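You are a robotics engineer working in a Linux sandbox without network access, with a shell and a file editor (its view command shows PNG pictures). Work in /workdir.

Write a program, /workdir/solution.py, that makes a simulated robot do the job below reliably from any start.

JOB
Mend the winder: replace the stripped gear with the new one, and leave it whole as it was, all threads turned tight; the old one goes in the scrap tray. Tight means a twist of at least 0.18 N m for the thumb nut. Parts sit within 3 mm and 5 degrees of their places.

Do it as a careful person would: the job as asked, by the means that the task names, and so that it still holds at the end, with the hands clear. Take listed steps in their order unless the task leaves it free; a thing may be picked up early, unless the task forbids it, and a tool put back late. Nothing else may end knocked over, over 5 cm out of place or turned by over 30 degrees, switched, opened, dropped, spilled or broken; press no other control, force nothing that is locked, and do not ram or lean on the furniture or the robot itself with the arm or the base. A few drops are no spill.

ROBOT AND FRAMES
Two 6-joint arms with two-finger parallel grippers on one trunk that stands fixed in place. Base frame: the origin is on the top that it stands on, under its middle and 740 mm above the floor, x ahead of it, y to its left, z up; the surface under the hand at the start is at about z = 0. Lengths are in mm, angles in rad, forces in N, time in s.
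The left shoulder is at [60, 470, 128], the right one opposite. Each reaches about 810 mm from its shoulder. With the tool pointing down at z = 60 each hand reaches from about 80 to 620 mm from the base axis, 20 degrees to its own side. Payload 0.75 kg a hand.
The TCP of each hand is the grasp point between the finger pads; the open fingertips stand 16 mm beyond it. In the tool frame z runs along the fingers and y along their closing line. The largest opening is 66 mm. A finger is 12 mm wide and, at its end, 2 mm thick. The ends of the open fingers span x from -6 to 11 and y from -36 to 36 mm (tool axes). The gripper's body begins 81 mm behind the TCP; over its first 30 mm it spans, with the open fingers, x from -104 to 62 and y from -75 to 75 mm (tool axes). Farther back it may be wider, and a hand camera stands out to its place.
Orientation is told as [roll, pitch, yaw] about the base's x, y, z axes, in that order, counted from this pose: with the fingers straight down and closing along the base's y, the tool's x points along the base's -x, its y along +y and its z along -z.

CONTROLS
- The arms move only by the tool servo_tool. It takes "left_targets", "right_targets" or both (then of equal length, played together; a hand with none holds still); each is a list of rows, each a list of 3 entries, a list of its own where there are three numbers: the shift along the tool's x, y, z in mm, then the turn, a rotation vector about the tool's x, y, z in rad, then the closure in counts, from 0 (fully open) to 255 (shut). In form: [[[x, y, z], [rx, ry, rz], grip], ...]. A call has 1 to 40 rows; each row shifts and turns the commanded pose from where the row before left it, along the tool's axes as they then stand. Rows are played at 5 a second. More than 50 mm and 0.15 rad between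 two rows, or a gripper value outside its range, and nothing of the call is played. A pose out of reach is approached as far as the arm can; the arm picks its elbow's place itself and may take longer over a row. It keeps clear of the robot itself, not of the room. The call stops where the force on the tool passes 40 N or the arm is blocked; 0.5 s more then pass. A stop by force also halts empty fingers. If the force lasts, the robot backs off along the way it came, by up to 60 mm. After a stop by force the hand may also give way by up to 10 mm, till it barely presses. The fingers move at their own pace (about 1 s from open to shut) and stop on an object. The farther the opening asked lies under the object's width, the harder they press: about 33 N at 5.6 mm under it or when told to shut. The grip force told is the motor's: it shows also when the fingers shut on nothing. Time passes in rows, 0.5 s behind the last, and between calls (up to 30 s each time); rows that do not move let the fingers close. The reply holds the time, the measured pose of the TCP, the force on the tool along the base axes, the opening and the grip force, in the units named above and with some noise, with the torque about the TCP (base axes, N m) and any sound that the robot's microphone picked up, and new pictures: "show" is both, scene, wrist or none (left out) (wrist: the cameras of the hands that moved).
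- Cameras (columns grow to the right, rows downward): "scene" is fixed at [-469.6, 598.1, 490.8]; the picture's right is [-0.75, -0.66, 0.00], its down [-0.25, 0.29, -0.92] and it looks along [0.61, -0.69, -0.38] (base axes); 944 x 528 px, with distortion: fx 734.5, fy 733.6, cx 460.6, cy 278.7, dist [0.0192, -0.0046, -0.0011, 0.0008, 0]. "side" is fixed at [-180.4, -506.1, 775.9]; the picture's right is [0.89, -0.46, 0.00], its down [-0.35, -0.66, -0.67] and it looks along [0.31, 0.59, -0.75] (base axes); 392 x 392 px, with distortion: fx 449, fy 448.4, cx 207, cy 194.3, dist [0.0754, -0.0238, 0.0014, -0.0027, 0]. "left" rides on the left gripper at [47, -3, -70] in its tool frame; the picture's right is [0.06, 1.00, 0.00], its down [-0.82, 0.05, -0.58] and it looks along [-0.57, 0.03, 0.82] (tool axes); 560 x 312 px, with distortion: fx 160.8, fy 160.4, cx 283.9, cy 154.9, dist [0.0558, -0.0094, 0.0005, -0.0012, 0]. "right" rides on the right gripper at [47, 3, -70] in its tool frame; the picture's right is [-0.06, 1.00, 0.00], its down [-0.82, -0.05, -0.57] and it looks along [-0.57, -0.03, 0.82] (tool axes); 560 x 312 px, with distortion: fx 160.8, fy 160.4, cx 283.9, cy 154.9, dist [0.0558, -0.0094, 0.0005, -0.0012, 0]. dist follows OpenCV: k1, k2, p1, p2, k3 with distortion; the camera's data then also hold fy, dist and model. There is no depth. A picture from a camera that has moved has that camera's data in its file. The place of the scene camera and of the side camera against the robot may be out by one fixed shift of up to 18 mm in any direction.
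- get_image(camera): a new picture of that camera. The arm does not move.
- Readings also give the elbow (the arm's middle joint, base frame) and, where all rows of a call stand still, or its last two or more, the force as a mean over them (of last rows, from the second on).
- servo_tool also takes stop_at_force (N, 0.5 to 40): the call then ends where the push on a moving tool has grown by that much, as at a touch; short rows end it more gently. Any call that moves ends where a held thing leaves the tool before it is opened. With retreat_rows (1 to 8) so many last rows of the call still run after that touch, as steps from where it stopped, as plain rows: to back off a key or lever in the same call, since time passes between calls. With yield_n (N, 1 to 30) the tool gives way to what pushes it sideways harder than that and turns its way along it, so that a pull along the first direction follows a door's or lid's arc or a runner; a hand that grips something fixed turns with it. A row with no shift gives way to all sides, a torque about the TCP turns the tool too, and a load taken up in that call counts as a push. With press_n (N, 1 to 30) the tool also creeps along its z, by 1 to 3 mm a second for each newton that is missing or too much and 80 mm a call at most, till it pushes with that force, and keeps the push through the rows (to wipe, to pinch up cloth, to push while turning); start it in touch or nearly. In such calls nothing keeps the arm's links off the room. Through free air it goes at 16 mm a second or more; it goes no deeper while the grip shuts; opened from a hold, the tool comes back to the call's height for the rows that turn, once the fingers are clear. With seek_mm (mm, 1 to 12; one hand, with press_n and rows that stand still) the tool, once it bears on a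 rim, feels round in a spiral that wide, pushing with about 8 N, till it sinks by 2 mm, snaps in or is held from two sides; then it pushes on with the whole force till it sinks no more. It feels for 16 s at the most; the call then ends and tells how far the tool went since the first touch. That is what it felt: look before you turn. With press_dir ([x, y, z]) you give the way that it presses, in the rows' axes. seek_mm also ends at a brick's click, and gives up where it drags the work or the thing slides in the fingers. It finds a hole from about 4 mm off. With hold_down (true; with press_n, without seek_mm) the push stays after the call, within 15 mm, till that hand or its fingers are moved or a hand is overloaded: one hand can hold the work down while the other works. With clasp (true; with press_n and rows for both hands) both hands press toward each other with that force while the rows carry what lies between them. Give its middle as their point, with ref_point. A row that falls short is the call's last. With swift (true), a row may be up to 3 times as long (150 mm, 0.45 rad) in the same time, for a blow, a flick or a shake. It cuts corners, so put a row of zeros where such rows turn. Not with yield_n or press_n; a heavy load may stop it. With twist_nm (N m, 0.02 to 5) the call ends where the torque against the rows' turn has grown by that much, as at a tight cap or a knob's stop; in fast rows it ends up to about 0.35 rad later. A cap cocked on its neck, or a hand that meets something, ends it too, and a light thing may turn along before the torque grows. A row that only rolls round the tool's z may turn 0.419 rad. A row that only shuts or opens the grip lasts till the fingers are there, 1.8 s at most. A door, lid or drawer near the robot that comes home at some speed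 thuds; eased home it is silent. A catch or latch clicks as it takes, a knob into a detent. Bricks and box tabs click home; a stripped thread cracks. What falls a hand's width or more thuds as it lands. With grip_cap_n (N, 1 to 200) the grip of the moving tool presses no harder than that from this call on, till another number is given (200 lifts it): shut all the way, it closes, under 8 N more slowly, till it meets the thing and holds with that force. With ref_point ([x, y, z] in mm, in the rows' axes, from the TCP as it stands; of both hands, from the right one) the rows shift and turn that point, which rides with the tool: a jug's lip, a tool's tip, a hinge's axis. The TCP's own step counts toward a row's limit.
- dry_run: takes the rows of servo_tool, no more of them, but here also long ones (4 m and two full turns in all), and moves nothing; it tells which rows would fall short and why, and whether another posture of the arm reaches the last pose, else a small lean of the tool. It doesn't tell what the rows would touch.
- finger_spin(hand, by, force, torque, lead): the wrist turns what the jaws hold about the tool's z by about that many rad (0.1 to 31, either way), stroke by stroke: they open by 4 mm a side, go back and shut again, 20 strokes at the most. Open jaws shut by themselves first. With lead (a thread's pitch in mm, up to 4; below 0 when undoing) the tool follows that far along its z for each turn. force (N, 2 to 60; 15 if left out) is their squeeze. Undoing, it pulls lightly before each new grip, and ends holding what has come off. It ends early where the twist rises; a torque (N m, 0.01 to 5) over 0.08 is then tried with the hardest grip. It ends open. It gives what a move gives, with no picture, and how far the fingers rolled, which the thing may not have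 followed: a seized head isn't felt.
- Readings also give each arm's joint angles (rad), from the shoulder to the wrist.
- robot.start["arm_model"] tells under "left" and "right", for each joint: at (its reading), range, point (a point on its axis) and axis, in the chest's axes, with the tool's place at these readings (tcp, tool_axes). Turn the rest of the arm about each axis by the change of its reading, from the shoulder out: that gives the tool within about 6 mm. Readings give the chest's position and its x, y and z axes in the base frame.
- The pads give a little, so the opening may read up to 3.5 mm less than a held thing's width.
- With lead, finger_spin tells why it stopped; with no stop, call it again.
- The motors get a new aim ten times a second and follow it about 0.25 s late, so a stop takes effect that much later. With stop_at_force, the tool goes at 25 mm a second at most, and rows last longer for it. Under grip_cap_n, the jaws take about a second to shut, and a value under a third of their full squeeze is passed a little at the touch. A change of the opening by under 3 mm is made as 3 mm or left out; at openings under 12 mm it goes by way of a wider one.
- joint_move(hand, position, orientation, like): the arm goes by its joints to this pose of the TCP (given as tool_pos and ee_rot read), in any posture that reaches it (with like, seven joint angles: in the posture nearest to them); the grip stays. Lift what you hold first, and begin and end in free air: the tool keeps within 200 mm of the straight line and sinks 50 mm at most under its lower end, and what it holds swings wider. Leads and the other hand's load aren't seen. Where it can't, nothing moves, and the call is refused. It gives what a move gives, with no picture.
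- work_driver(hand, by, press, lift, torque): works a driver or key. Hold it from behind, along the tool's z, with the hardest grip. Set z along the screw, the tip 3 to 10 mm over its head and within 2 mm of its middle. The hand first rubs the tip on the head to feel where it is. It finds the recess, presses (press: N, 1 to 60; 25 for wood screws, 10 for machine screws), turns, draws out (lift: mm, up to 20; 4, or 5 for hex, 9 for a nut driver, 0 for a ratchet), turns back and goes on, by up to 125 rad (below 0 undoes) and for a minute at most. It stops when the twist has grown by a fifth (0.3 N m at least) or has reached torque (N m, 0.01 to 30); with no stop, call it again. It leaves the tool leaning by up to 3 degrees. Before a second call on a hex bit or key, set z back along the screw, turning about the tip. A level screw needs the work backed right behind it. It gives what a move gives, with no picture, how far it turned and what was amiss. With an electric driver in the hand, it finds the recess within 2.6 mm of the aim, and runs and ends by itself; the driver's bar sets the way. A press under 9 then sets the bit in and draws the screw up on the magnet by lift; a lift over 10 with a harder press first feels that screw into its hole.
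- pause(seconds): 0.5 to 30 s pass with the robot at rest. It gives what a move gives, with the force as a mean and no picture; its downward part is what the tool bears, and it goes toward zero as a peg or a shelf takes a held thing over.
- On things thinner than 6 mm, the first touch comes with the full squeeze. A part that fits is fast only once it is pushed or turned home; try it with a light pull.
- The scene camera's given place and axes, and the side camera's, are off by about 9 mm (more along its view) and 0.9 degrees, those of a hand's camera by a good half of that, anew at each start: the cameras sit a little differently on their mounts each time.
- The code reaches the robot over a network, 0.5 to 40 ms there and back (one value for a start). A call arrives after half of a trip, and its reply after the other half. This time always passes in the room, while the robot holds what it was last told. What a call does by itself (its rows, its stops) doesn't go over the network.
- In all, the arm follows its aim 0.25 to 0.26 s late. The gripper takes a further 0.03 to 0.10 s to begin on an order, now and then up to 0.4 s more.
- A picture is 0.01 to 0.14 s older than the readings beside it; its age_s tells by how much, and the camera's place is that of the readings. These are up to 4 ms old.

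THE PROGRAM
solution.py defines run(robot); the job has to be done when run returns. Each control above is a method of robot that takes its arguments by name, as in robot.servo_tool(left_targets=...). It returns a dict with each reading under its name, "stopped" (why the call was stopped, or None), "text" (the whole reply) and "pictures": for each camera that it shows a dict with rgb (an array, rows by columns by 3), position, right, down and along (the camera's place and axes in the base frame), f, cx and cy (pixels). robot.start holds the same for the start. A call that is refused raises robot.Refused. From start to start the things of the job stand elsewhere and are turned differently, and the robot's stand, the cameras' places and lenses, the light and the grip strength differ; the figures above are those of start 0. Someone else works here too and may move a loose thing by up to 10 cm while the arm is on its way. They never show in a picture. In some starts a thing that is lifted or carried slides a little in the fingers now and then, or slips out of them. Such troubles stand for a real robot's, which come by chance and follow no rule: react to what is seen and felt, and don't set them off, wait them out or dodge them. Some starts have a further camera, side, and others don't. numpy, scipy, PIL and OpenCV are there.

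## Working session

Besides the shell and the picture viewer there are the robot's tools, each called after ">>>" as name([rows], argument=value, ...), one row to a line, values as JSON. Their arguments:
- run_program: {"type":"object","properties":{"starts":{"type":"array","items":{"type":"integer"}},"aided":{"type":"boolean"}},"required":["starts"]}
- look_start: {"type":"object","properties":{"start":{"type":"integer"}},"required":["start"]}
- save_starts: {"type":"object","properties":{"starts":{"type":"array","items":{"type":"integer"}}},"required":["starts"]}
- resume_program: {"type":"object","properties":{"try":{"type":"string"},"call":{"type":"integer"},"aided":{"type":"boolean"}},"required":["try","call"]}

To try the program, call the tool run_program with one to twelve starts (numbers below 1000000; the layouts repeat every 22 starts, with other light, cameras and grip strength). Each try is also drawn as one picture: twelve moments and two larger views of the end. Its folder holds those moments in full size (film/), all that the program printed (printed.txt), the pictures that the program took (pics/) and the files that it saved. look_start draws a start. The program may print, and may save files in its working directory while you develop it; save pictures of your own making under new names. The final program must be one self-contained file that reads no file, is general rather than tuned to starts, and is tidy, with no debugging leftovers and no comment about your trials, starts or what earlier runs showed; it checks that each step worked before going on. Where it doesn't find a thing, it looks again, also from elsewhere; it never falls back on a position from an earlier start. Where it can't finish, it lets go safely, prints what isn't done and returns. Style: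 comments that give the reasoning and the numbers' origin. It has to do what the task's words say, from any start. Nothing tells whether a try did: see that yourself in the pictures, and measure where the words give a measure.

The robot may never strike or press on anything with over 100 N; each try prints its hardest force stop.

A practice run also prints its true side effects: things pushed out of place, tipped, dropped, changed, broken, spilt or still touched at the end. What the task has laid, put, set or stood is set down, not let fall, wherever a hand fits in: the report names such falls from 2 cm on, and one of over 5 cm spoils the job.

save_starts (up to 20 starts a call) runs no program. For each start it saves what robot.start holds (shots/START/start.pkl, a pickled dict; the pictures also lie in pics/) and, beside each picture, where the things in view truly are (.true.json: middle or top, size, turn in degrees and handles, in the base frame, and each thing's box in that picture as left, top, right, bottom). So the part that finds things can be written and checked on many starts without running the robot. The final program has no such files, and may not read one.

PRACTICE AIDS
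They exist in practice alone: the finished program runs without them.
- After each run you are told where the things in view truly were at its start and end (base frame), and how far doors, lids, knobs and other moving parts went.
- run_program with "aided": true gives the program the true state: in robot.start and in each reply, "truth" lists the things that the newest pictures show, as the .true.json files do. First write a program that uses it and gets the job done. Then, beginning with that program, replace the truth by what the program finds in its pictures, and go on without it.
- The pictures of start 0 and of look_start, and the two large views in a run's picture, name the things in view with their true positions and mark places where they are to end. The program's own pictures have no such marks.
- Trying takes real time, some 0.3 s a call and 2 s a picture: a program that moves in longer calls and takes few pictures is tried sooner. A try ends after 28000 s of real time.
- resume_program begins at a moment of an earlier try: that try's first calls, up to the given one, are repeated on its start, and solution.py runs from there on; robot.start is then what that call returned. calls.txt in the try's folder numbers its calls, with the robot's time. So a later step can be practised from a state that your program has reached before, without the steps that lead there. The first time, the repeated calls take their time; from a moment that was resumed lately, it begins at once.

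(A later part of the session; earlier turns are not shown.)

```bash
cd /workdir; cat src/d_vision.py
```

```text
# ---------------------------------------------------------------- pictures

GOOD_MATCH, SURE_MATCH = 0.5, 0.72  # shares of an outline that lie on edges; chance gives about a quarter


class Shot:
    """One picture with its lens. `camera` is the camera's pose in the world."""

    def __init__(self, picture):
        self.image = picture["rgb"].astype(np.float32)
        self.size = np.array(self.image.shape[1::-1])
        self.focal = np.array([picture["f"], picture.get("fy", picture["f"])], float)
        self.centre = np.array([picture["cx"], picture["cy"]], float)
        self.dist = np.array(picture.get("dist", np.zeros(5)), float)
        axes = np.stack([picture["right"], picture["down"], picture["along"]], 1)
        self.told = pose(picture["position"], Rotation.from_matrix(axes).as_matrix())
        self.camera = self.told

    def project(self, points):
        """Pixels of points in the camera's frame; far outside for those out of view."""
        z = points[..., 2]
        x, y = points[..., 0] / np.maximum(z, 1e-3), points[..., 1] / np.maximum(z, 1e-3)
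        r = np.minimum(x * x + y * y, 5.0)
        k1, k2, p1, p2, k3 = self.dist
        g = 1 + r * (k1 + r * (k2 + r * k3))
        bent = np.stack([x * g + 2 * p1 * x * y + p2 * (r + 2 * x * x),
                         y * g + p1 * (r + 2 * y * y) + 2 * p2 * x * y], -1)
        return np.where((z > 5)[..., None], np.clip(bent * self.focal + self.centre, -1e4, 1e4), -1e4)

    def pixels(self, points):
        return self.project(apply(inverse(self.camera), points))

    def rays(self):
        """The direction in the world of each pixel's line of sight."""
        uv = np.stack(np.meshgrid(*map(np.arange, self.size)), -1).astype(float)
        flat = cv2.undistortPoints(((uv - self.centre) / self.focal).reshape(-1, 1, 2), np.eye(3), self.dist)
        return unit(np.dstack([flat.reshape(uv.shape), np.ones(uv.shape[:2])])) @ self.camera[:3, :3].T

    def on_plane(self, rays, height):
        """Where lines of sight come down to this height."""
        eye = self.camera[:3, 3]
        return eye + rays * ((height - eye[2]) / np.minimum(rays[..., 2:], -1e-3))

    def inside(self, uv, border=3):
        return ((uv > border) & (uv < self.size - 1 - border)).all(-1)

    def shows(self, points, blockers):
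        return self.inside(self.pixels(points)) & ~hidden(self.camera, points, blockers, 0)

    def sample(self, uv, layer=None):
        layer = self.image if layer is None else layer
        uv = np.asarray(uv, np.float32)
        flat = uv.reshape(-1, 2)
        flat = np.vstack([flat, np.zeros((-len(flat) % 512 + 512, 2), np.float32)]).reshape(-1, 512, 2)
        values = cv2.remap(layer, flat, None, cv2.INTER_LINEAR, borderMode=cv2.BORDER_REPLICATE)
        return values.reshape((-1,) + layer.shape[2:])[:uv.size // 2].reshape(uv.shape[:-1] + layer.shape[2:])

    def normals(self, seen_from, points, tangents):
        """Pixels of edge points and the directions across the edges there."""
        uv = self.project(apply(seen_from, points))
        along = unit(self.project(apply(seen_from, points + 0.1 * tangents)) - uv)
        return uv, np.c_[-along[:, 1], along[:, 0]]

    def find_edges(self, uv, across, reach):
        """Offset and strength of the best colour step within `reach` pixels of each point."""
        s = np.arange(-reach - 1, reach + 1.01, 0.25)
        line = uv[:, None] + s[None, :, None] * across[:, None]
        along = np.c_[-across[:, 1], across[:, 0]][:, None]
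        profile = sum(self.sample(line + k * along) for k in (-0.8, 0, 0.8)) / 3
        step = np.linalg.norm(profile[:, 5:] - profile[:, :-5], axis=2)
        s = (s[5:] + s[:-5]) / 2
        peak = (step[:, 1:-1] >= step[:, :-2]) & (step[:, 1:-1] > step[:, 2:])
        merit = np.sqrt(step[:, 1:-1]) * peak * np.exp(-0.5 * (s[1:-1] / reach) ** 2)
        i, k = merit.argmax(1) + 1, np.arange(len(uv))
        a, b, c = step[k, i - 1], step[k, i], step[k, i + 1]
        offset = s[i] + 0.25 * np.clip(0.5 * (a - c) / np.minimum(a - 2 * b + c, -1e-6), -1, 1)
        return offset, b * (merit.max(1) > 0)


def outline(shot, bodies, blockers):
    """The edges of the bodies that show in the shot: world points, tangents, weights."""
    points, tangents, faces = [np.zeros((0, 3))], [np.zeros((0, 3))], [[]]
    for solids, where in bodies:
        eye = apply(inverse(where), shot.camera[:3, 3])
        for solid in solids:
            for p, t, f in solid.edges(eye):
                points.append(apply(where, p))
                tangents.append(t @ where[:3, :3].T)
                faces.append(f)
    points, tangents, faces = np.vstack(points), np.vstack(tangents), np.concatenate(faces)
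    keep = shot.inside(shot.pixels(points))
    keep[keep] = ~(hidden(shot.camera, points[keep], bodies, -0.1)
                   | hidden(shot.camera, points[keep], blockers, 1.5))
    # A crease between two faces of one colour is fainter than a silhouette.
    return points[keep], tangents[keep], np.where(faces[keep] == 1, 1.0, 0.3)


class Fit:
    """A pose found in a picture, its covariance, and the share of the outline that matched."""

    def __init__(self, where, covariance, match, count):
        self.pose, self.covariance, self.match, self.count = where, covariance, match, count


def align(shot, edges_at, start, prior, covariance, reaches):
    """Move a pose until its outline lies on the picture's edges.

    edges_at(pose) gives the outline in the world. The pose is held near `prior`
    by `covariance`, which is told in the pose's own axes.
    """
    where, stiffness = start, np.linalg.inv(covariance)
    information, to_camera = stiffness, inverse(shot.camera)
    match, count = 0.0, 0
    for reach in reaches:
        points, tangents, weights = edges_at(where)
        if len(points) < 20:
            return Fit(prior, covariance, 0.0, 0)
        uv, across = shot.normals(to_camera, points, tangents)
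        offset, strength = shot.find_edges(uv, across, reach)
        goal, local = uv + offset[:, None] * across, apply(inverse(where), points)
        trust = weights * np.clip((strength - 4) / 20, 0, 1)  # grain makes steps of about 4 grey levels
        for _ in range(3):
            def miss(m):
                return ((shot.project(apply(to_camera @ m, local)) - goal) * across).sum(1)
            r = miss(where)
            slope = np.stack([(miss(where @ twist(d)) - r) / d.sum()
                              for d in np.diag([1e-2] * 3 + [1e-4] * 3)], 1)
            # Neighbouring points err alike, so each counts as good to only 0.6 pixel.
            w = trust / (1 + (r / (0.4 * reach)) ** 2) ** 2 / 0.6 ** 2
            information = stiffness + slope.T @ (slope * w[:, None])
            pull = slope.T @ (w * r) + stiffness @ untwist(inverse(prior) @ where)
            where = where @ twist(-np.linalg.solve(information, pull))
        count = len(points)
        match = (weights * (strength > 6) * (np.abs(miss(where)) < 0.8)).sum() / weights.sum()
    return Fit(where, np.linalg.inv(information), match, count)


def align_thing(shot, thing, start, freedom, blockers):
    """Align a thing's outline. `freedom` lists the shifts and turns by which it may well be off.

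    Edges draw the outline only over a few pixels, so a poor match is tried again from these.
    """
    def fit_from(where):
        return align(shot, lambda m: outline(shot, [(thing.solids, m)], blockers),
                     where, where, freedom.T @ freedom, (4, 2.5, 1.5, 1.5))

    steps = [sign * step for step in freedom for sign in (-1.2, 1.2)
             if np.linalg.norm(apply(twist(step), thing.cloud) - thing.cloud, axis=1).max() > 2]
    best = fit_from(start)
    for _ in range(3):
        if best.match > SURE_MATCH:
            break
        fit, start = max(((fit_from(start @ twist(step)), start @ twist(step)) for step in steps),
                         key=lambda pair: pair[0].match)
        if fit.match > best.match + 0.06:  # among many tries, one is a little better by chance
            best = fit
        elif best.match > GOOD_MATCH:
            break
    return best
```

```bash
cd /workdir; cat src/e_arm.py
```

```text
# ---------------------------------------------------------------- arms

LEVERS = np.array([1, 1, 1, 100, 100, 100.0])  # makes turns comparable with shifts, in mm
STILL = [[0, 0, 0], [0, 0, 0]]


class Mishap(Exception):
    """Something did not go as planned; the step can be tried again."""


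class Failure(Exception):
    """The job cannot be finished."""


class Chain:
    """Kinematics of one arm in the base frame, from the robot's own arm model."""

    JOINTS = [0, 1, 3, 4, 5, 6]  # the third joint of the model is a dummy

    def __init__(self, start, side):
        model = start["arm_model"][side]
        chest = pose(start["chest position"], np.array(start["chest axes"]).T)
        self.at = np.array(model["at"])[self.JOINTS]
        self.limits = np.array(model["range"])[self.JOINTS]
        self.axes = unit(np.array(model["axis"])[self.JOINTS]) @ chest[:3, :3].T
        self.points = apply(chest, np.array(model["point"])[self.JOINTS])
        axes = Rotation.from_matrix(np.array(model["tool_axes"]).T).as_matrix()
        self.tool = chest @ pose(model["tcp"], axes)
        self.shoulder = self.points[1]
        self.roll_sign = -np.sign(self.axes[0, 2])  # the hand's yaw is this times (last - first joint)

    def forward(self, q):
        """The tool's pose and its Jacobian (shift and turn per joint, base axes)."""
        m, axes, points = np.eye(4), [], []
        for axis, point, angle in zip(self.axes, self.points, q - self.at):
            axes.append(m[:3, :3] @ axis)
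            points.append(apply(m, point))
            r = rotation(axis * angle)
            m = m @ pose(point - r @ point, r)
        tool, axes = m @ self.tool, np.array(axes)
        return tool, np.vstack([np.cross(axes, tool[:3, 3] - np.array(points)).T, axes.T])

    def solve(self, goal, q):
        """Joint angles near q that give the pose, or None."""
        for _ in range(25):
            tool, jacobian = self.forward(q)
            error = np.r_[goal[:3, 3] - tool[:3, 3], rotvec(goal[:3, :3] @ tool[:3, :3].T)]
            if np.abs(error * LEVERS).max() < 0.01:
                return q
            step = np.linalg.lstsq(jacobian, error, rcond=None)[0]
            q = q + step * min(1.0, 0.4 / np.abs(step).max())
        return None

    def usual(self, goal):
        """A first guess for a pose: the arm turned towards it, the elbow up."""
        x, y = goal[:2, 3] - self.shoulder[:2]
        swing = -self.roll_sign * np.arctan2(y, x)
        return np.array([swing, 0.4, 1.5, 0, 1.3, wrap(swing + self.roll_sign * yaw_of(goal))])


class Arm:
    """One arm, moved in the world frame by where its fingers truly are.

    The motors' readings are off by a few degrees. A Kalman filter, fed by every
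    picture of the winder, keeps these errors in `state`: joint offsets, sag of
    shoulder and elbow, the base's place in the world, the fingers' place on the
    wrist, and a small rest that holds only nearby.
    """

    OFFSETS, SAG, BASE, TOOL, REST = slice(0, 6), slice(6, 8), slice(8, 11), slice(11, 17), slice(17, 23)
    REST_SPREAD = spread([0.5] * 3, [0.002] * 3)
    ROLL_LIMIT = 2.75  # of the last joint, well inside its range
    STIFFNESS = np.array([80, 220, 270, 22, 60, 10])  # of the joints, roughly, in N m a rad
    CONTACT = 14  # N; friction alone reads as 4 to 7 N on the way down and 8 to 12 N on the way up
    JERK = np.array([1.0, 1.5, 1.5, 1.2, 1.2, 1.5]) / 1000  # scatter of where each joint stops, rad

    def __init__(self, robot, side):
        self.robot, self.side = robot, side
        self.chain = Chain(robot.start, side)
        self.base = np.eye(4)  # first guess of the base frame's pose in the world
        self.state = np.zeros(23)
        self.doubt = spread([0.015, 0.02, 0.02, 0.05, 0.04, 0.05], [0.02] * 2, [30, 30, 0.1],
                            [0.8] * 3, [0.004] * 3, [0.5] * 3, [0.002] * 3)
        # Friction holds a joint this far from its aim after a move down or up; refined as it moves.
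        self.band = np.array([[-4, 4], [-24, 5], [-12, 8], [-3, 3], [-7, 7], [-6, 5]]) / 1000
        self.grip, self.sounds = 0, []
        self.held = self.grasp = None  # the part in the fingers, and its pose in the tool frame
        self.read(robot.start)
        self.aim, self.fixed_at = self.reading, self.q
        self.lens = Shot(robot.start["pictures"][side])
        self.mount, _ = find_mount(self.lens, inverse(self.reading) @ self.lens.told, self.width)

    def read(self, reply):
        side = self.side
        self.reply = reply
        turn = Rotation.from_euler("xyz", reply[side + "_ee_rot"]).as_matrix()
        self.reading = pose(reply[side + "_tool_pos"], turn @ DOWN)
        joints = np.array(reply[side + "_joint angles"])[Chain.JOINTS]
        solved = self.chain.solve(self.reading, joints)  # the pose is told more finely than the joints
        self.q = joints if solved is None else solved
        self.width = reply[side + "_gripper_width"]
        self.force = np.array(reply[side + "_ft_force"])
        self.torque = np.array(reply[side + "_ft_torque"])
        if reply.get("heard"):
            self.sounds.append(reply["heard"])

    def picture(self):
        """The hand camera's picture: that of the last move if it brought one."""
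        pictures = self.reply.pop("pictures", None) or self.robot.get_image(camera=self.side)["pictures"]
        return Shot(pictures[self.side])

    # ------------------------------------------------------------ where the hand is

    def _bend(self, q, state):
        """True less read joint angles. Sag grows with the hand's lever about the joint."""
        bend = state[self.OFFSETS].copy()
        bend[1:3] += state[self.SAG] * self.chain.forward(q)[1][2, 1:3] / 400
        return bend

    def ends(self, state):
        """The base frame in the world, and the fingers in the wrist's tool frame."""
        x, y, yaw = state[self.BASE]
        return upright(x, y, 0, yaw) @ self.base, twist(state[self.TOOL] + state[self.REST])

    def hand(self, q=None, state=None):
        q, state = self.q if q is None else q, self.state if state is None else state
        base, tool = self.ends(state)
        return base @ self.chain.forward(q + self._bend(q, state))[0] @ tool

    def load(self):
        """The pose of the held part."""
        return self.hand() @ self.grasp

    def joints_for(self, goal, near=None):
        """The readings at which the hand truly has this pose, or None."""
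        base, tool = self.ends(self.state)
        goal = inverse(base) @ goal @ inverse(tool)
        q = self.chain.solve(goal, self.chain.usual(goal) if near is None else near + self._bend(near, self.state))
        if q is None:
            return None
        q = q - self._bend(q - self._bend(q, self.state), self.state)
        return q if near is not None else np.r_[q[:5], wrap(q[5])]

    def reaches(self, goal, elbow=0.65):
        """Whether the pose is within the joints' ranges with the elbow still bent this much."""
        q = self.joints_for(goal)
        low, high = self.chain.limits.T
        return q is not None and q[2] > elbow and bool(((q > low + 0.05) & (q < high - 0.05)).all())

    def predict(self):
        """The camera's pose, its covariance, and its change with the state (camera axes)."""
        moved = untwist(inverse(self.hand(self.fixed_at)) @ self.hand()) * LEVERS
        keep = np.ones(23)
        keep[self.REST] = np.exp(-np.linalg.norm(moved) / 150 - 0.03)
        self.state, self.fixed_at = self.state * keep, self.q
        self.doubt = self.doubt * np.outer(keep, keep)
        self.doubt[self.REST, self.REST] += (1 - keep[-1] ** 2) * self.REST_SPREAD
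        camera = self.hand() @ self.mount
        slope = np.stack([untwist(inverse(camera) @ self.hand(state=self.state + d) @ self.mount) / 1e-5
                          for d in 1e-5 * np.eye(23)], 1)
        return camera, slope @ self.doubt @ slope.T, slope

    def correct(self, shift, before, after, slope):
        """Take in that the camera's pose moved by `shift` and its covariance shrank."""
        gain = self.doubt @ slope.T @ np.linalg.inv(before)
        self.state = self.state + gain @ shift
        self.doubt = self.doubt - gain @ (before - after) @ gain.T

    # ------------------------------------------------------------ moving

    def holds(self):
        """The pads give by up to 3.5 mm, and a part may sit off their middle."""
        return self.held is not None and self.width > self.held.width - 7

    def send(self, steps, show=False, may_stop=False, **options):
        """Play rows of shift and turn. Tells whether they all ran."""
        for first in range(0, len(steps), 40):
            rows = [step + [self.grip] for step in steps[first:first + 40]]
            last = first + 40 >= len(steps)
            self.read(self.robot.servo_tool(**{self.side + "_targets": rows}, **options,
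                                            show="wrist" if show and last else "none"))
            stopped = self.reply["stopped"]
            if stopped:
                self.aim = self.reading  # as the robot has it after any stop
            if self.held and not self.holds():
                raise Mishap(f"the {self.held.name} slipped out of the fingers")
            if stopped and not may_stop:
                raise Mishap(stopped)
            if stopped:
                return False
        return True

    def sync(self):
        """Make the robot aim at where the hand is. After a stop, its aim is known only roughly."""
        self.read(self.robot.joint_move(hand=self.side, position=self.reply[self.side + "_tool_pos"],
                                        orientation=self.reply[self.side + "_ee_rot"],
                                        like=self.reply[self.side + "_joint angles"]))
        self.aim = self.reading

    def play(self, aims, rest=1, **options):
        """Aim the motors at these joint angles, one set a row, then wait for `rest` rows."""
        steps = []
        for q in aims:
            goal = self.chain.forward(q)[0]
            change = untwist(inverse(self.aim) @ goal)
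            parts = int(max(np.linalg.norm(change[:3]) / 48, np.linalg.norm(change[3:]) / 0.148)) + 1
            for left in range(parts, 0, -1):
                step = untwist(inverse(self.aim) @ goal) / left
                steps.append([step[:3].tolist(), step[3:].tolist()])
                self.aim = self.aim @ twist(step)
        return self.send(steps + [STILL] * rest, **options)

    def line(self, start, goal, step):
        """Poses along a straight line, easing in and out, turning the way that the wrist allows."""
        ends = [self.joints_for(m) for m in (start, goal)]
        if any(q is None for q in ends):
            raise Mishap("a pose is out of reach")
        allowed = self.chain.roll_sign * ((ends[1] - ends[0]) @ [-1, 0, 0, 0, 0, 1])
        swing = allowed + wrap(yaw_of(goal) - yaw_of(start) - allowed)
        shift = goal[:3, 3] - start[:3, 3]
        lean = rotvec(start[:3, :3].T @ rotation((0, 0, -swing)) @ goal[:3, :3])
        n = int(max(np.linalg.norm(shift) / step, np.hypot(swing, np.linalg.norm(lean)) / 0.12)) + 1
        pace = np.minimum(1, 0.5 + 0.5 * np.minimum(np.arange(n + 1), np.arange(n + 1)[::-1]))
        return [pose(start[:3, 3] + shift * f, rotation((0, 0, swing * f)) @ start[:3, :3] @ rotation(lean * f))
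                for f in np.cumsum(pace)[int(n == 1):] / pace.sum()]

    def follow(self, track, learn=True, **options):
        """Run the joints along the track, each aimed ahead by what its friction holds back."""
        steps = np.diff(track, axis=0)
        way = np.sign(steps) * (np.abs(steps) * len(steps) > 0.001)
        middle, half = self.band.mean(1), np.diff(self.band, axis=1)[:, 0] / 2
        aims = np.vstack([track[0] + middle + 0.7 * half * way[0], track[1:] + middle + half * way])
        done = self.play(aims, **options)
        misses = track[-1] - self.q
        if done and learn and abs(self.force[2]) < self.CONTACT and np.abs(misses).max() < 0.03:
            for j in np.flatnonzero(way[-1]):
                side, miss = int(way[-1, j] > 0), np.clip(misses[j], -0.015, 0.015)
                self.band[j, side] += 0.5 * miss
                self.band[j, 1 - side] += 0.15 * miss
                self.band[j] = np.sort(self.band[j])
        return done

    def move(self, *goals, step=30, **options):
        """Go through the poses in straight lines, `step` mm a row."""
        here, track = self.hand(), [self.q]
        for goal in goals:
            for between in self.line(here, goal, step):
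                track.append(self.joints_for(between, track[-1]))
                if track[-1] is None:
                    raise Mishap("a pose is out of reach")
            here = goal
        return self.follow(np.array(track), **options)

    def settle(self, goal, within, tip=(0, 0, 0), tries=5):
        """Nudge the hand until the point `tip` (tool frame) is where `goal` has it.

        `within` bounds the miss sideways, in height and in angle. Small misses are
        left to the light joints, as the shoulder jerks by millimetres when it starts.
        Returns the last miss as a share of these bounds.
        """
        scale = np.repeat(within, (2, 1, 3))

        def miss(q):
            hand = self.hand(q)
            return np.r_[apply(goal, tip) - apply(hand, tip), rotvec(goal[:3, :3] @ hand[:3, :3].T)] / scale

        for left in range(tries, -1, -1):
            error = miss(self.q)
            worst = max(np.hypot(*error[:2]), abs(error[2]), np.linalg.norm(error[3:]))
            if worst < 1 or not left or (self.force[2] > self.CONTACT and error[2] < -1):
                return worst
            slope = np.stack([(error - miss(self.q + d)) / 1e-4 for d in 1e-4 * np.eye(6)], 1)
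            choices = []
            for use in map(np.array, itertools.product((True, False), repeat=6)):
                if use.any():
                    change = np.zeros(6)
                    change[use] = np.linalg.lstsq(slope[:, use], error, rcond=None)[0]
                    scatter = ((slope * self.JERK)[:, use] ** 2).sum()
                    choices.append((((error - slope @ change) ** 2).sum() + scatter, change))
            self.follow(np.array([self.q, self.q + min(choices, key=lambda c: c[0])[1]]), rest=0)

    def relax(self):
        """Stop pressing: aim each joint at the middle of its friction."""
        self.play([self.q + self.band.mean(1)], rest=0)

    def roll(self, angle, step=0.3, **options):
        """Turn the last joint alone; counter-clockwise from above if the angle is positive."""
        rows = int(abs(angle) / step) + 1
        self.aim = self.aim @ upright(0, 0, 0, -angle)
        return self.send([[[0, 0, 0], [0, 0, -angle / rows]]] * rows, **options)

    def roll_left(self, way, q=None):
        """The angle by which the hand can still turn counter-clockwise (way 1) or clockwise (way -1)."""
        return way * self.ROLL_LIMIT - self.chain.roll_sign * (self.q if q is None else q)[5]

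    def touch(self, depth):
        """Feel downwards until the hand bears on something, by this depth at most.

        In free air the hand trails by some mm. Against something fixed, each step adds 4 to 15 N.
        """
        limit, start = np.clip(self.force[2] + 5, 11, self.CONTACT), self.hand()[2, 3]
        for gone in np.arange(2.5, depth + 2.5, 2.5):
            down = self.hand()[2, :3] * -2.5
            self.aim = self.aim @ pose(down)
            self.send([[down.tolist(), [0, 0, 0]]])
            if self.force[2] > limit or start - self.hand()[2, 3] < gone - 9:
                break

    def bear_down(self, force):
        """Push with about this force, or pull if it is negative, the arm being one lever about the shoulder.

        The other joints stay locked by their friction. If they all had to move, as for a
        straight line, the friction of a stretched arm would take up most of the 40 N limit.
        """
        torques = -force * self.chain.forward(self.q)[1][2] / 1000
        slack = self.band.mean(1)
        slack[1] = self.band[1, int(torques[1] > 0)]
        self.play([self.q + slack + torques / self.STIFFNESS], rest=0)

    def strained(self):
        """Whether one more step of force would run into the robot's stop at 40 N."""
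        return np.linalg.norm(self.force) > 36

    def seek(self):
        """Let the robot feel round for the bore."""
        self.send([STILL] * 3, may_stop=True, press_n=8, seek_mm=4)
        self.sync()

    def open(self, width):
        """Set the opening in mm; the fingers go there with the next move."""
        self.grip = int(np.clip(round(255 * (1 - width / 66)), 0, 255))

    def move_fingers(self, width, **options):
        self.open(width)
        self.send([STILL], **options)
```

```bash
cd /workdir; cat src/f_look.py src/g_scene.py src/h_plan.py
```

```text
# ---------------------------------------------------------------- finding things


def find_mount(shot, nominal, width):
    """The camera's true place on the hand, from the outline of the fingers."""
    back = inverse(nominal)
    points, tangents = finger_edges(width)
    points, tangents = apply(back, points), tangents @ back[:3, :3].T
    shot.camera = np.eye(4)
    grey = np.log(cv2.GaussianBlur(shot.image.mean(2), (0, 0), 1.5) + 10)
    across = shot.normals(np.eye(4), points, tangents)[1]
    a = np.arange(-11, 11.1, 1.0)
    shifts = np.stack(np.meshgrid(a, a, 2 * a), -1).reshape(-1, 3)
    uv = shot.project(points + shifts[:, None])
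    contrast = np.minimum(np.abs(shot.sample(uv + 2 * across, grey) - shot.sample(uv - 2 * across, grey)), 0.6)
    fit = align(shot, lambda m: (apply(m, points), tangents, np.ones(len(points))),
                pose(shifts[contrast.sum(1).argmax()]), np.eye(4), spread([4, 4, 7], [0.006] * 3), (4, 3, 2, 1.5))
    return nominal @ inverse(fit.pose), fit.match


def colour_layers(image, table):
    """How much each pixel has of each colour, from 0 to 1.

    Colours are told by their log ratio to the grey table nearby, which takes out
    the light and the camera's cast. `table` marks pixels that may well show it.
    """
    logs = np.log(cv2.GaussianBlur(image, (0, 0), 0.6) + 8)
    grey = np.median(logs[table], axis=0)
    for tolerance in (0.3, 0.12, 0.08):
        off = logs - grey
        plain = table & (np.abs(off.mean(2)) < tolerance) & (np.ptp(off, axis=2) < 0.08)
        weight = plain.astype(np.float32)[..., None] + 1e-4
        sums = cv2.blur(cv2.blur(np.dstack([np.where(plain[..., None], logs, grey) * weight, weight]), (71, 71)), (71, 71))
        grey = sums[..., :3] / sums[..., 3:]
    r, g, b = np.moveaxis(logs - grey, 2, 0)
    light, vivid = (r + g + b) / 3, ramp(np.abs(r - g) + np.abs(g - b), 0.25, 0.4)
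    red = ramp(r - g, 0.5, 0.7)
    warm = ramp(r - b, 0.25, 0.45) * (1 - red)
    brassy = ramp(g - b - 2.5 * (r - g), -0.04, 0.04)  # g - b is 3.7 times r - g for brass, 1.6 times for wood
    cream = ramp(r - b, 0.05, 0.11) * ramp(light, -0.35, -0.2)
    return {"red": red, "yellow": warm * brassy, "wood": warm * (1 - brassy),
            "teal": ramp(g - r, 0.12, 0.3) * ramp(b - r, 0.1, 0.25),
            "black": ramp(-light, 0.45, 0.7) * (1 - vivid),
            "white": np.maximum(ramp(light, 0.05, 0.13), cream) * (1 - vivid)}


class View:
    """A shot prepared for finding things by the colour and shape of their patch.

    `covers` are bodies whose pixels tell nothing; `others` are the remaining known ones.
    """

    def __init__(self, shot, covers, others):
        self.shot, self.covers, self.others = shot, covers, others
        self.rays = shot.rays()
        self.ground = shot.on_plane(self.rays, 0)
        self.open = (np.linalg.norm(self.ground - shot.camera[:3, 3], axis=2) < 900) & ~self.behind(covers)
        table = self.open & ~self.behind(others)
        self.layers = colour_layers(shot.image, table if table.sum() > 500 else np.ones_like(table))

    def behind(self, bodies):
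        """The pixels that show these bodies, with a margin for their doubtful place."""
        coarse = self.ground[1::3, 1::3]
        mask = hidden(self.shot.camera, coarse.reshape(-1, 3), bodies, 3).reshape(coarse.shape[:2])
        return cv2.resize(mask.astype(np.float32), tuple(map(int, self.shot.size))) > 0

    def share_seen(self, thing, where):
        return self.shot.shows(apply(where, thing.cloud), self.covers).mean()

    def overlap(self, thing, direction, distance, usable):
        """A function of the thing's pose: intersection over union of its patches with the picture's."""
        window = usable & (self.rays @ direction > np.cos(np.arctan(1.5 * thing.radius / distance)))
        stride = int(np.sqrt(window.sum() / 1500)) + 1
        window[np.arange(len(window)) % stride > 0] = False
        window[:, np.arange(window.shape[1]) % stride > 0] = False
        ends = self.shot.camera[:3, 3] + 2000 * self.rays[window]
        solids = [solid for solid in thing.solids if solid.colour]
        shown = {solid.colour: self.layers[solid.colour][window] for solid in solids}

        def score(where):
            back = inverse(where)
            eye, local = apply(back, self.shot.camera[:3, 3]), apply(back, ends)
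            top = np.full(len(ends), -1)
            for k in np.argsort([solid.top for solid in solids]):
                top[solids[k].blocks(eye, local, 0)] = k
            colours = np.array([solid.colour for solid in solids] + [""])[top]
            both = sum(layer[colours == colour].sum() for colour, layer in shown.items())
            return both / ((top >= 0).sum() + shown[thing.colour][top < 0].sum() + 1e-6)
        return score

    def patches(self, thing, usable):
        """The direction and rough distance of each patch of the thing's colour and about its size."""
        mask = (self.layers[thing.colour] * usable > 0.5).astype(np.uint8)
        mask = cv2.morphologyEx(mask, cv2.MORPH_CLOSE, np.ones((3, 3), np.uint8))
        count, labels, stats, _ = cv2.connectedComponentsWithStats(mask)
        for label in 1 + np.argsort(-stats[1:count, cv2.CC_STAT_AREA])[:8]:
            direction = unit(self.rays[labels == label].mean(0))
            distance = np.linalg.norm(self.shot.on_plane(direction, 0) - self.shot.camera[:3, 3])
            if stats[label, cv2.CC_STAT_AREA] > 0.15 * (self.shot.focal[0] * thing.radius / distance) ** 2:
                yield direction, distance

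    def find(self, thing, starts_for):
        """Poses at which the thing may lie, the best first, each with its overlap."""
        colours = {solid.colour for solid in thing.solids if solid.colour}
        similar = [([s for s in solids if s.colour in colours], where) for solids, where in self.others]
        usable, found = self.open & ~self.behind(similar), []
        for direction, distance in self.patches(thing, usable):
            score = self.overlap(thing, direction, distance, usable)
            starts = starts_for(thing, partial(self.shot.on_plane, direction))
            rated = sorted(((score(place @ rest), place, rest) for place, rest in starts), key=lambda item: -item[0])
            found += [climb(score, place, rest, thing.radius) for value, place, rest in rated[:4] if value > 0.25]
        found = [(value, where) for value, where in found if self.share_seen(thing, where) > 0.4]
        return sorted(found, key=lambda pair: -pair[0])


def climb(score, place, rest, radius):
    """Shift and turn a place on the floor while the score of place @ rest grows."""
    best = score(place @ rest)
    for step in radius * np.array([0.2, 0.1, 0.05, 0.025]):
        moves = [upright(s * step * x, s * step * y, 0, s * step * turn / radius)
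                 for x, y, turn in np.eye(3) for s in (-1, 1)]
        for _ in range(8):
            values = [score(place @ move @ rest) for move in moves]
            if max(values) <= best + 1e-4:
                break
            best, place = max(values), place @ moves[np.argmax(values)]
    return best, place @ rest


# ---------------------------------------------------------------- what is known, and what is seen

# How far a thing may be from where it is looked for: shifts and turns along and about x, y and z.
RESTING = np.diag([4, 4, 1.5, 0.02, 0.02, 0.09])
ON_SHAFT = np.diag([0.5, 0.5, 3.5, 0.07, 0.07, 0.09])  # a push fit that has not snapped can lean by 6 degrees
SLIDING = np.diag([3, 0.4, 3, 0.01, 0.12, 0.085])  # between the pads, about their middle
PADS = pose((2, 0, 11))


class Scene:
    """The things on the table, in the world frame."""

    def __init__(self):
        self.frame, self.tray, self.leaflet = make_frame(), make_tray(), make_leaflet()
        self.cone, self.crank, self.nut, self.cover = make_cone(), make_crank(), make_nut(), make_cover()
        self.old_gear, self.new_gear = make_gear("stripped gear", "yellow"), make_gear("new gear", "white")
        self.outer = [self.cover, self.nut, self.crank, self.cone]
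        self.things = [self.frame, self.tray, self.leaflet, self.old_gear, self.new_gear] + self.outer
        self.whole = Thing("winder", [solid.moved(part.home[:3, 3]) for part in self.outer
                                      for solid in part.solids if solid.colour] + self.frame.solids[:1])
        self.base = np.eye(4)
        self.blocked = []  # poses that the hand could not get down to

    def place_winder(self):
        self.frame.pose, self.old_gear.pose = np.eye(4), self.old_gear.home
        self.frame.landmark = True
        for part in self.outer:
            part.pose, part.landmark = part.home, True

    def known(self, *without):
        return [thing for thing in self.things if thing.pose is not None and thing not in without]

    def distance(self, arm, where):
        return apart(self.base @ pose(arm.chain.shoulder), where)

    def obstacles(self, *without):
        return robot_bodies(self.base) + [(thing.bulk, thing.pose) for thing in self.known(*without)]

    def blockers(self, arm, *without):
        """What may hide something from this arm's camera."""
        bodies = [(finger_solids(arm.width), arm.hand())]
        if arm.held and arm.held not in without:
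            bodies.append((arm.held.bulk, arm.load()))
        return bodies + [(thing.solids, thing.pose) for thing in self.known(*without)]

    def floor_at(self, point, thing):
        """The height of what lies under a point."""
        tops = [solid.top + other.pose[2, 3] for other in self.known(thing, self.leaflet) for solid in other.bulk
                if solid.distance(np.r_[apply(inverse(other.pose), point)[:2], solid.top]) < 0.1]
        return max(tops, default=0.0)

    def starts(self, thing, point_at):
        """Poses to try for a patch, each as a place on a level floor and a way to lie there.

        point_at(z) is where the line of sight to the patch has the height z. What
        has been handled may also lie on another thing, or be on its shaft.
        """
        def turns(rest):
            return np.arange(0, 2 * np.pi, np.pi / 12) if thing.period > Teeth.PITCH or 0.1 < tilt_of(rest) < 3 else [0]

        handled, found = isinstance(thing, Part) and thing.last_seen is not None, []
        floors = {self.floor_at(point_at(z), thing) for z in range(0, 70, 5)} if handled else {0}
        for floor, rest in itertools.product(floors, thing.rests):
            middle = apply(rest, thing.middle)
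            point = point_at(floor + middle[2])
            if not handled or self.floor_at(point, thing) == floor:
                found += [(upright(*point[:2], floor, yaw), pose((*-middle[:2], 0)) @ rest) for yaw in turns(rest)]
        for z in np.arange(thing.home[2, 3], thing.entry + 2, 4) if handled else ():
            if apart(pose(point_at(z + thing.middle[2])), thing.home) < np.hypot(*thing.middle[:2]) + thing.radius / 2:
                found += [(upright(*thing.home[:2, 3], z, yaw), np.eye(4)) for yaw in turns(thing.home)]
        return found

    def find(self, arm, shot, thing):
        """Poses at which the thing's patch of colour fits the shot, the best first."""
        covers = self.blockers(arm, *self.known()) + robot_bodies(self.base)
        if self.leaflet in self.known(thing):
            covers.append((self.leaflet.bulk, self.leaflet.pose))
        others = [] if thing is self.whole else self.known(thing, self.leaflet)
        view = View(shot, covers, [(other.solids, other.pose) for other in others])
        return [where for overlap, where in view.find(thing, self.starts) if overlap > 0.5][:5]

    def fix(self, arm, shot, rough=False):
        """Correct the arm's idea of itself by the winder's outline. Tells whether that showed."""
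        camera, before, slope = arm.predict()
        shot.camera = start = camera
        landmarks = [thing for thing in self.known() if thing.landmark]
        if rough:
            found = self.find(arm, shot, self.whole)
            if not found:
                return False
            start = found[0] @ camera
        blockers = self.blockers(arm, *landmarks)

        # The camera is held still and the winder moved instead: `where` is the camera, moved along.
        def edges_at(where):
            shift = where @ inverse(camera)
            return outline(shot, [(thing.solids, shift @ thing.pose) for thing in landmarks], blockers)

        wide = (8, 5) if rough or np.trace(before[:3, :3]) > 9 else ()
        fit = align(shot, edges_at, start, camera, before, wide + (4, 2.5, 1.5, 1.5))
        if fit.match > GOOD_MATCH:
            arm.correct(untwist(inverse(fit.pose) @ camera), before, fit.covariance, slope)
            shot.camera = arm.hand() @ arm.mount
            return True
        return False

    def fit(self, arm, shot, thing, where):
        """Align a thing's outline near a pose."""
        if isinstance(thing, Part) and thing.on_shaft(where):
            where, freedom = upright(*thing.home[:2, 3], where[2, 3], yaw_of(where)), ON_SHAFT
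        else:
            freedom = carried(RESTING, pose(axes=where[:3, :3]))
        fit = align_thing(shot, thing, where, freedom, self.blockers(arm, thing))
        sunk = -apply(fit.pose, thing.cloud)[:, 2].min()  # one camera tells the distance least well
        fit.pose = raised(fit.pose, max(0, sunk - 1.2))
        return fit

    def locate(self, arm, shot, thing):
        """Measure a thing where it is thought to be, or else anywhere in the shot. Tells whether it shows."""
        fits = [] if thing.pose is None else [self.fit(arm, shot, thing, thing.pose)]
        if not any(fit.match > SURE_MATCH for fit in fits):
            fits += [self.fit(arm, shot, thing, where) for where in self.find(arm, shot, thing)]
        best = max(fits, key=lambda fit: fit.match, default=None)
        if best is None or best.match < GOOD_MATCH:
            return False
        thing.pose = thing.last_seen = best.pose if thing.pose is None else thing.turned_like(best.pose, thing.pose)
        return True

    def check_grasp(self, arm, shot):
        """Measure how the held part sits in the fingers; it may have slid."""
        fit = align_thing(shot, arm.held, arm.load(), carried(SLIDING, inverse(PADS) @ arm.grasp),
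                          [(finger_solids(arm.width), arm.hand())])
        if fit.match > GOOD_MATCH:
            arm.grasp = inverse(arm.hand()) @ arm.held.turned_like(fit.pose, arm.load())
# ---------------------------------------------------------------- planning

HOVER = 55  # the hand looks at a part from this far before it grips it
ROOMY = 17  # the merit of a pose that leaves the fingers about 7 mm


def room(scene, hands, opening, *without):
    """The least clearance of the fingers and of the hand's body at these poses."""
    bodies, gaps = scene.obstacles(*without), []
    for cloud in (finger_cloud(opening), HAND_CLOUD):
        points = np.vstack([apply(hand, cloud) for hand in hands])
        gaps.append(clearance(points, bodies).min() if points[:, 2].min() > 1 else 0.0)
    return gaps


def merit(scene, arm, hand, opening, *without):
    """How good a pose is to come down to: roomy, and with the wrist well inside its range."""
    if not (arm.reaches(hand) and arm.reaches(backed(hand, HOVER), elbow=0.5)):
        return -np.inf
    fingers, body = room(scene, [backed(hand, d) for d in (0, 15, 35, HOVER)], opening, *without)
    if min(fingers, body) < 1.5:
        return -np.inf
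    facing = abs(wrap(yaw_of(inverse(scene.base) @ hand)))
    value = 2 * min(fingers, body / 2, 8) + 0.3 * min(fingers, 12) + 0.1 * min(body, 25) - 0.5 * facing
    value -= 10 * sum(apart(hand, other) < 25 and alike(hand, other, 80, 0.2) for other in scene.blocked)
    return value - 5 * max(0, abs(arm.joints_for(hand)[5]) - 2.4)


def spans(arm, part, where):
    """Whether the arm is long enough to grip the part at this pose and lift it."""
    return any(arm.reaches(where @ grip) and arm.reaches(backed(where @ grip, HOVER), elbow=0.5)
               for grip in part.grips())


def turns_of(part, target):
    """The poses that do as well as the target: a round part may be turned, and a gear by whole teeth."""
    count = 20 if part.period <= Teeth.PITCH else 1
    return [target @ upright(0, 0, 0, k * Teeth.PITCH) for k in range(count)]


def choose_grip(scene, arm, part, target):
    """The best pose in which to grip a part that is to go to `target` (None: anywhere), and its merit."""
    grips = part.grips()
    merits = np.array([merit(scene, arm, part.pose @ grip, part.opening, part) for grip in grips])
    if target is not None and merits.max() > -np.inf:
        there = np.array([merit(scene, arm, target @ grip, part.opening, part) for grip in grips])
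        merits += np.maximum(there, there.max() - part.loyalty)
    return grips[merits.argmax()], merits.max()


def choose_turn(scene, arm, target):
    """The turn of the held part at its target that suits the hand best."""
    part = arm.held
    targets = turns_of(part, target)
    merits = np.array([merit(scene, arm, turn @ inverse(arm.grasp), part.opening) for turn in targets])
    if merits.max() == -np.inf:
        raise Mishap(f"there is no room to put the {part.name} there")
    merits[1:] -= part.loyalty
    return targets[merits.argmax()]


def choose_spot(scene, arms, part, grasp, near, reserved):
    """A bare place near `near` at which all these arms can set the part down and take it up.

    Only the table from the robot to a little beyond the winder is used: the
    robot's own feet stand on it, and the survey has seen the rest.
    """
    far = apply(inverse(scene.base), (0, 0, 0))[0] + (60 if scene.leaflet.pose is None else 120)
    grid = np.stack(np.meshgrid(np.arange(0, far, 10), np.arange(-450, 451, 10), [0]), -1).reshape(-1, 3)
    grid = apply(scene.base, grid)
    rest, bodies, choices = part.rests[0], scene.obstacles(part) + reserved, []
    cloud = apply(rest, part.cloud)
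    cloud = cloud[np.unique((cloud[:, :2] / 12).round(), axis=0, return_index=True)[1]] * [1, 1, 0] + [0, 0, 8]
    for yaw in (0, np.pi / 2, -np.pi / 2, np.pi) if part.period > Teeth.PITCH else (0,):
        points = grid[:, None] + apply(upright(0, 0, 0, yaw), cloud)
        gap = clearance(points, bodies).min(1)
        on_table = apply(inverse(scene.base), points)[..., 0].min(1) > -45
        cost = np.linalg.norm(grid - near * [1, 1, 0], axis=1) + 8 * np.maximum(0, 38 - gap) + 25 * abs(yaw)
        choices += [(cost[k], upright(*grid[k], yaw) @ rest) for k in np.flatnonzero((gap > 8) & on_table)]
    for _, spot in sorted(choices, key=lambda choice: choice[0]):
        if all(scene.distance(arm, spot) < 555 for arm in arms):
            hands = [turn @ inverse(grasp) for turn in turns_of(part, spot)[::2]]
            if all(any(merit(scene, arm, hand, part.opening, part) > ROOMY for hand in hands) for arm in arms):
                return spot
    raise Failure(f"there is no free place for the {part.name}")


def choose_route(scene, arm, goal):
    """Poses that lead to the goal clear of everything, as low as may be: what slips should not fall far."""
    here, bodies = arm.hand(), scene.obstacles()
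    cloud = [finger_cloud(max(arm.width, 66 * (1 - arm.grip / 255))), HAND_CLOUD]
    cloud = np.vstack(cloud + ([apply(arm.grasp, arm.held.cloud)] if arm.held else []))

    def gap(poses):
        points = np.vstack([apply(m, cloud) for m in poses])
        return min(clearance(points, bodies).min(), points[:, 2].min())

    def lifted(m, z):
        return raised(m, max(0, z - m[2, 3]))

    corners = [pose((a[0, 3], b[1, 3], 0), m[:3, :3]) for a, b in ((here, goal), (goal, here)) for m in (here, goal)]
    for wanted, z in itertools.product((13, 4), np.arange(min(here[2, 3], goal[2, 3]), 345, 12)):
        for via in [[]] + [[lifted(corner, z)] for corner in corners]:
            level = [lifted(here, z)] + via + [lifted(goal, z)]  # nothing overhangs, so up and down is free
            if gap(level) > wanted and all(arm.reaches(m, elbow=0.4) for m in level[int(z <= here[2, 3]):]) \
                    and all(gap(arm.line(a, b, 12)) > wanted for a, b in zip(level, level[1:])):
                stops = [here] + level + [goal]
                return [b for a, b in zip(stops, stops[1:]) if not alike(a, b, 1e-3, 1e-5)] or [goal]
    raise Mishap("no clear way leads there")


def choose_viewpoint(scene, arm, points, height, yaws):
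    """A pose at this height, at one of these yaws, from which the camera sees most of the points."""
    middle, shoulder = points.mean(0), apply(scene.base, arm.chain.shoulder)
    inwards = unit((shoulder - middle) * [1, 1, 0])
    choices = []
    for yaw in yaws:
        for back in range(0, 400, 20):
            hand = hand_at(*(middle + back * inwards)[:2], height, yaw + yaw_of(scene.base)) @ pose((height / 12, 0, 0))
            if arm.reaches(hand) and min(room(scene, [hand], 66)) > 20:
                arm.lens.camera = hand @ arm.mount
                choices.append((arm.lens.shows(points, [(finger_solids(66), hand)]).mean() - 0.05 * abs(yaw), hand))
                break
    return max(choices, key=lambda choice: choice[0])[1] if choices else None
```

```bash
cd /workdir; cat src/i_job.py
```

```text
# ---------------------------------------------------------------- looking and handling

HIGH = 320  # a hand at this height clears even the leaflet, which stands 265 mm tall


class Hands:
    """Finding, taking and placing parts. One arm works while the other waits over its own side."""

    def __init__(self, robot):
        self.robot, self.scene = robot, Scene()
        self.arms = [Arm(robot, side) for side in ("left", "right")]
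        self.ready = []  # the arms that have found themselves by the winder

    def look(self):
        shot = self.arm.picture()
        self.scene.fix(self.arm, shot)
        if self.arm.held:
            self.scene.check_grasp(self.arm, shot)
        return shot

    def travel(self, goal, show=True):
        self.arm.move(*choose_route(self.scene, self.arm, goal), show=show)
        if not alike(self.arm.hand(), goal, 15, 0.15):
            self.scene.blocked.append(goal)
            raise Mishap("the hand does not get to its place")

    def rest(self):
        shoulder = self.arm.chain.shoulder
        self.travel(self.scene.base @ hand_at(shoulder[0] + 240, shoulder[1], HIGH), show=False)

    def use(self, arm):
        if arm is not self.arm:
            self.rest()
            self.arm = arm

    def sight(self, thing):
        """Measure a thing that should be before the camera now."""
        shot = self.look()
        if not (thing.landmark or self.scene.locate(self.arm, shot, thing)):
            thing.pose = None
            raise Mishap(f"the {thing.name} is not where it was")

    # ------------------------------------------------------------ finding

    def find_winder(self):
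        """Look over the table from above, and move the world frame from the robot's base to the winder."""
        scene = self.scene
        for self.arm in self.arms[::-1]:
            self.arm.sync()
            if self.arm is not self.arms[0]:
                self.rest()
        for x, y in ((160, 100), (200, 350), (160, -100), (200, -350)):
            self.use(self.arms[y < 0])
            self.travel(hand_at(x, y, HIGH))
            shot = self.arm.picture()
            shot.camera = self.arm.hand() @ self.arm.mount
            found = scene.find(self.arm, shot, scene.whole)
            if found:
                scene.base = inverse(found[0])
                for arm in self.arms:
                    arm.base = scene.base
                scene.place_winder()
                self.take_bearings(shot)
                return
        raise Failure("the winder is nowhere to be seen")

    def take_bearings(self, shot):
        """Fix the arm by the whole winder, and note the other things that the shot shows."""
        scene, arm = self.scene, self.arm
        if scene.fix(arm, shot, rough=arm not in self.ready) and arm not in self.ready:
            self.ready.append(arm)
        for thing in (scene.leaflet, scene.tray, scene.new_gear):
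            if thing.pose is None and arm in self.ready:
                scene.locate(arm, shot, thing)

    def calibrate(self, arm):
        """Look at the winder in three postures, so that the errors of the joints can be told apart."""
        self.use(arm)
        facing = None
        for height, turn in ((250, 0), (200, 0.8), (200, -0.8)):
            yaws = np.arange(-1.5, 1.6, 0.3) if facing is None else [facing + turn]
            goal = choose_viewpoint(self.scene, arm, self.scene.whole.cloud, height, yaws)
            if goal is not None:
                facing = yaw_of(inverse(self.scene.base) @ goal) - turn
                self.travel(goal)
                self.take_bearings(arm.picture())

    def search(self, thing):
        """Look where the thing was last seen, then all over the table. Tells whether it was found."""
        scene = self.scene
        places = [(apply(scene.base, (x, y, 0)), HIGH - 40, (0.0,))
                  for y in (0, 250, -250, 480, -480) for x in (100, 330)]
        if thing.last_seen is not None:
            places.insert(0, (thing.last_seen[:3, 3] * [1, 1, 0], 180, (0.0, 1.2, -1.2, 2.4)))
        for place, height, yaws in places:
            arm = min(self.ready, key=lambda arm: scene.distance(arm, pose(place)) - 100 * (arm is self.arm))
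            for yaw in yaws:
                goal = choose_viewpoint(scene, arm, place + 100 * ring(12)[0], height, [yaw])
                if goal is not None:
                    self.use(arm)
                    self.travel(goal)
                    if scene.locate(arm, self.look(), thing):
                        return True
        return False

    def need(self, thing):
        if thing.pose is None and not self.search(thing):
            raise Failure(f"the {thing.name} is nowhere to be seen")

    # ------------------------------------------------------------ taking

    def able(self, part, target):
        """An arm that can grip the part and bring it to the target, or None. The less it is stretched, the better."""
        def stretch(arm):
            places = [where for where in (part.pose, target) if where is not None]
            return max(self.scene.distance(arm, where) for where in places) + 70 * (arm is not self.arms[0])

        return next((arm for arm in sorted(self.ready, key=stretch)
                     if choose_grip(self.scene, arm, part, target)[1] > -np.inf), None)

    def approach(self, part, target=None):
        """Bring the open fingers round a part. It may be moved meanwhile, so look on the way."""
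        arm = self.able(part, target)
        if arm is None:
            part.pose = None  # it has to be looked at again
            raise Mishap(f"no hand can get at the {part.name}")
        self.use(arm)
        arm.open(part.opening)
        for _ in range(4):
            grip, value = choose_grip(self.scene, arm, part, target)
            if value == -np.inf:
                raise Mishap(f"there is no way to grip the {part.name}")
            expected = part.pose
            self.travel(backed(part.pose @ grip, HOVER))
            self.sight(part)
            if alike(expected, part.pose, 10, 0.15):
                break
        for distance, step, within in ((18, 15, (1.5, 2, 0.02)), (0, 10, (0.8, 1, 0.015))):
            expected = part.pose
            arm.move(backed(part.pose @ grip, distance), step=step, show=True)
            self.sight(part)
            if not alike(expected, part.pose, 4, 0.12):
                raise Mishap(f"the {part.name} has moved")
            if arm.settle(backed(part.pose @ grip, distance), within, tries=4) > 4:
                self.scene.blocked.append(part.pose @ grip)
                raise Mishap(f"the hand does not get down to the {part.name}")

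    def shut_on(self, part):
        """Close the fingers. Gives the part's pose in the hand; the pads put it midway between them."""
        arm = self.arm
        arm.move_fingers(0)
        if not part.width - 5 < arm.width < part.width + 2.5:
            raise Mishap(f"the fingers did not shut on the {part.name}")
        grasp = inverse(arm.hand()) @ part.pose
        return pose((0, -apply(grasp, (0, 0, part.tips + 4))[1], 0)) @ grasp

    def lift(self, part, grasp):
        """Draw the gripped part straight up until it is clear of what it sat on."""
        clear = part.free if part.on_shaft(part.pose) else part.pose[2, 3]
        self.arm.held, self.arm.grasp = part, grasp
        part.pose, part.landmark, part.snapped = None, False, False
        self.draw_up(clear)

    def draw_up(self, clear):
        """Raise the held part until its foot is above the height `clear`."""
        arm, part = self.arm, self.arm.held
        way = upright(*part.home[:3, 3], yaw_of(arm.load())) if part.on_shaft(arm.load()) else arm.load()
        arm.move(self.holding_at(way, clear + 16), step=8, learn=False, show=True, may_stop=True)
        if arm.load()[2, 3] < clear + 9:  # a push fit takes its gear along as far as the cover
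            if arm.reply["stopped"]:
                arm.sync()
            for force in range(8, 60, 3):
                arm.bear_down(-force)
                if arm.strained() or arm.load()[2, 3] > clear + 9:
                    break
            arm.relax()
        self.look()
        if arm.load()[2, 3] < clear + 7:
            raise Mishap(f"the {part.name} does not come off")

    def fetch(self, part, target=None):
        """Get the part into a hand that reaches the target, by way of the other hand if need be."""
        if self.arm.held is part:
            return
        self.need(part)
        if target is not None and self.able(part, target) is None:
            self.hand_over(part)
        self.approach(part, target)
        self.pick_up(part)

    def pick_up(self, part):
        self.lift(part, self.shut_on(part))

    # ------------------------------------------------------------ placing

    def holding_at(self, target, height):
        """The hand's pose that holds the part over the target with its foot at this height."""
        return raised(target, height - target[2, 3]) @ inverse(self.arm.grasp)

    def let_go(self):
        arm, part = self.arm, self.arm.held
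        arm.relax()
        part.pose = part.last_seen = arm.load()
        arm.held = None
        arm.move_fingers(part.opening)
        arm.move(backed(arm.hand(), HOVER), step=15, show=True)
        self.sight(part)

    def set_down(self, spot):
        """Lower the held part until the floor takes it, then let go."""
        arm, floor = self.arm, spot[2, 3]
        self.travel(self.holding_at(spot, floor + 18))
        self.look()
        arm.move(self.holding_at(spot, floor + 5), step=6)
        arm.touch(20)
        if arm.load()[2, 3] > floor + 8:
            self.scene.blocked.append(arm.hand())
            raise Mishap(f"the {arm.held.name} does not get down to its place")
        self.let_go()

    def lay_aside(self, arms=None):
        """Set the held part on the table near its place. The cover is large, so room is kept for it."""
        scene, arm, reserved = self.scene, self.arm, []
        cover, part = scene.cover, arm.held
        if cover.landmark:
            grasp = inverse(choose_grip(scene, self.arms[0], cover, None)[0])
            reserved.append((cover.bulk, choose_spot(scene, self.arms[:1], cover, grasp, cover.home[:3, 3], [])))
        spot = choose_spot(scene, arms or [arm], part, arm.grasp, part.home[:3, 3], reserved)
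        self.set_down(choose_turn(scene, arm, spot))

    def hand_over(self, part):
        """Move a part to where both arms reach it."""
        self.fetch(part)
        self.lay_aside(self.ready)

    def slip_on(self, target, seat):
        """Bring the held part down over its shaft until its foot is at the height `seat`."""
        arm, part = self.arm, self.arm.held
        self.travel(self.holding_at(target, part.free + 18))
        self.look()
        arm.move(self.holding_at(target, part.entry + 4), step=8, show=True)
        self.look()
        arm.settle(self.holding_at(target, part.entry + 4), (0.6, 2, 0.015), tip=arm.grasp[:3, 3])
        arm.move(self.holding_at(target, part.entry - 1), step=3, learn=False)
        for seeks in range(4):
            if seeks:  # it bears on the shaft's end or on a step
                arm.seek()
            arm.touch(arm.load()[2, 3] - seat + 8)
            if arm.load()[2, 3] < seat + 3.5:
                return
        raise Mishap(f"the {part.name} does not go on")

    def recover(self):
        """Get the working hand into free air, with what it still holds."""
        arm, part = self.arm, self.arm.held
        if part and not arm.holds():
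            part.last_seen, arm.held = arm.load(), None
        arm.sync()
        if arm.held:
            height = arm.load()[2, 3]
            self.draw_up(max(height - 6, part.free) if apart(arm.load(), part.home) < 20 else height - 6)
        else:
            if arm.grip == 255:
                arm.move_fingers(arm.width + 14)
            arm.move(raised(arm.hand(), np.clip(180 - arm.hand()[2, 3], 1, HOVER)), step=10, learn=False, show=True)
            self.look()
```

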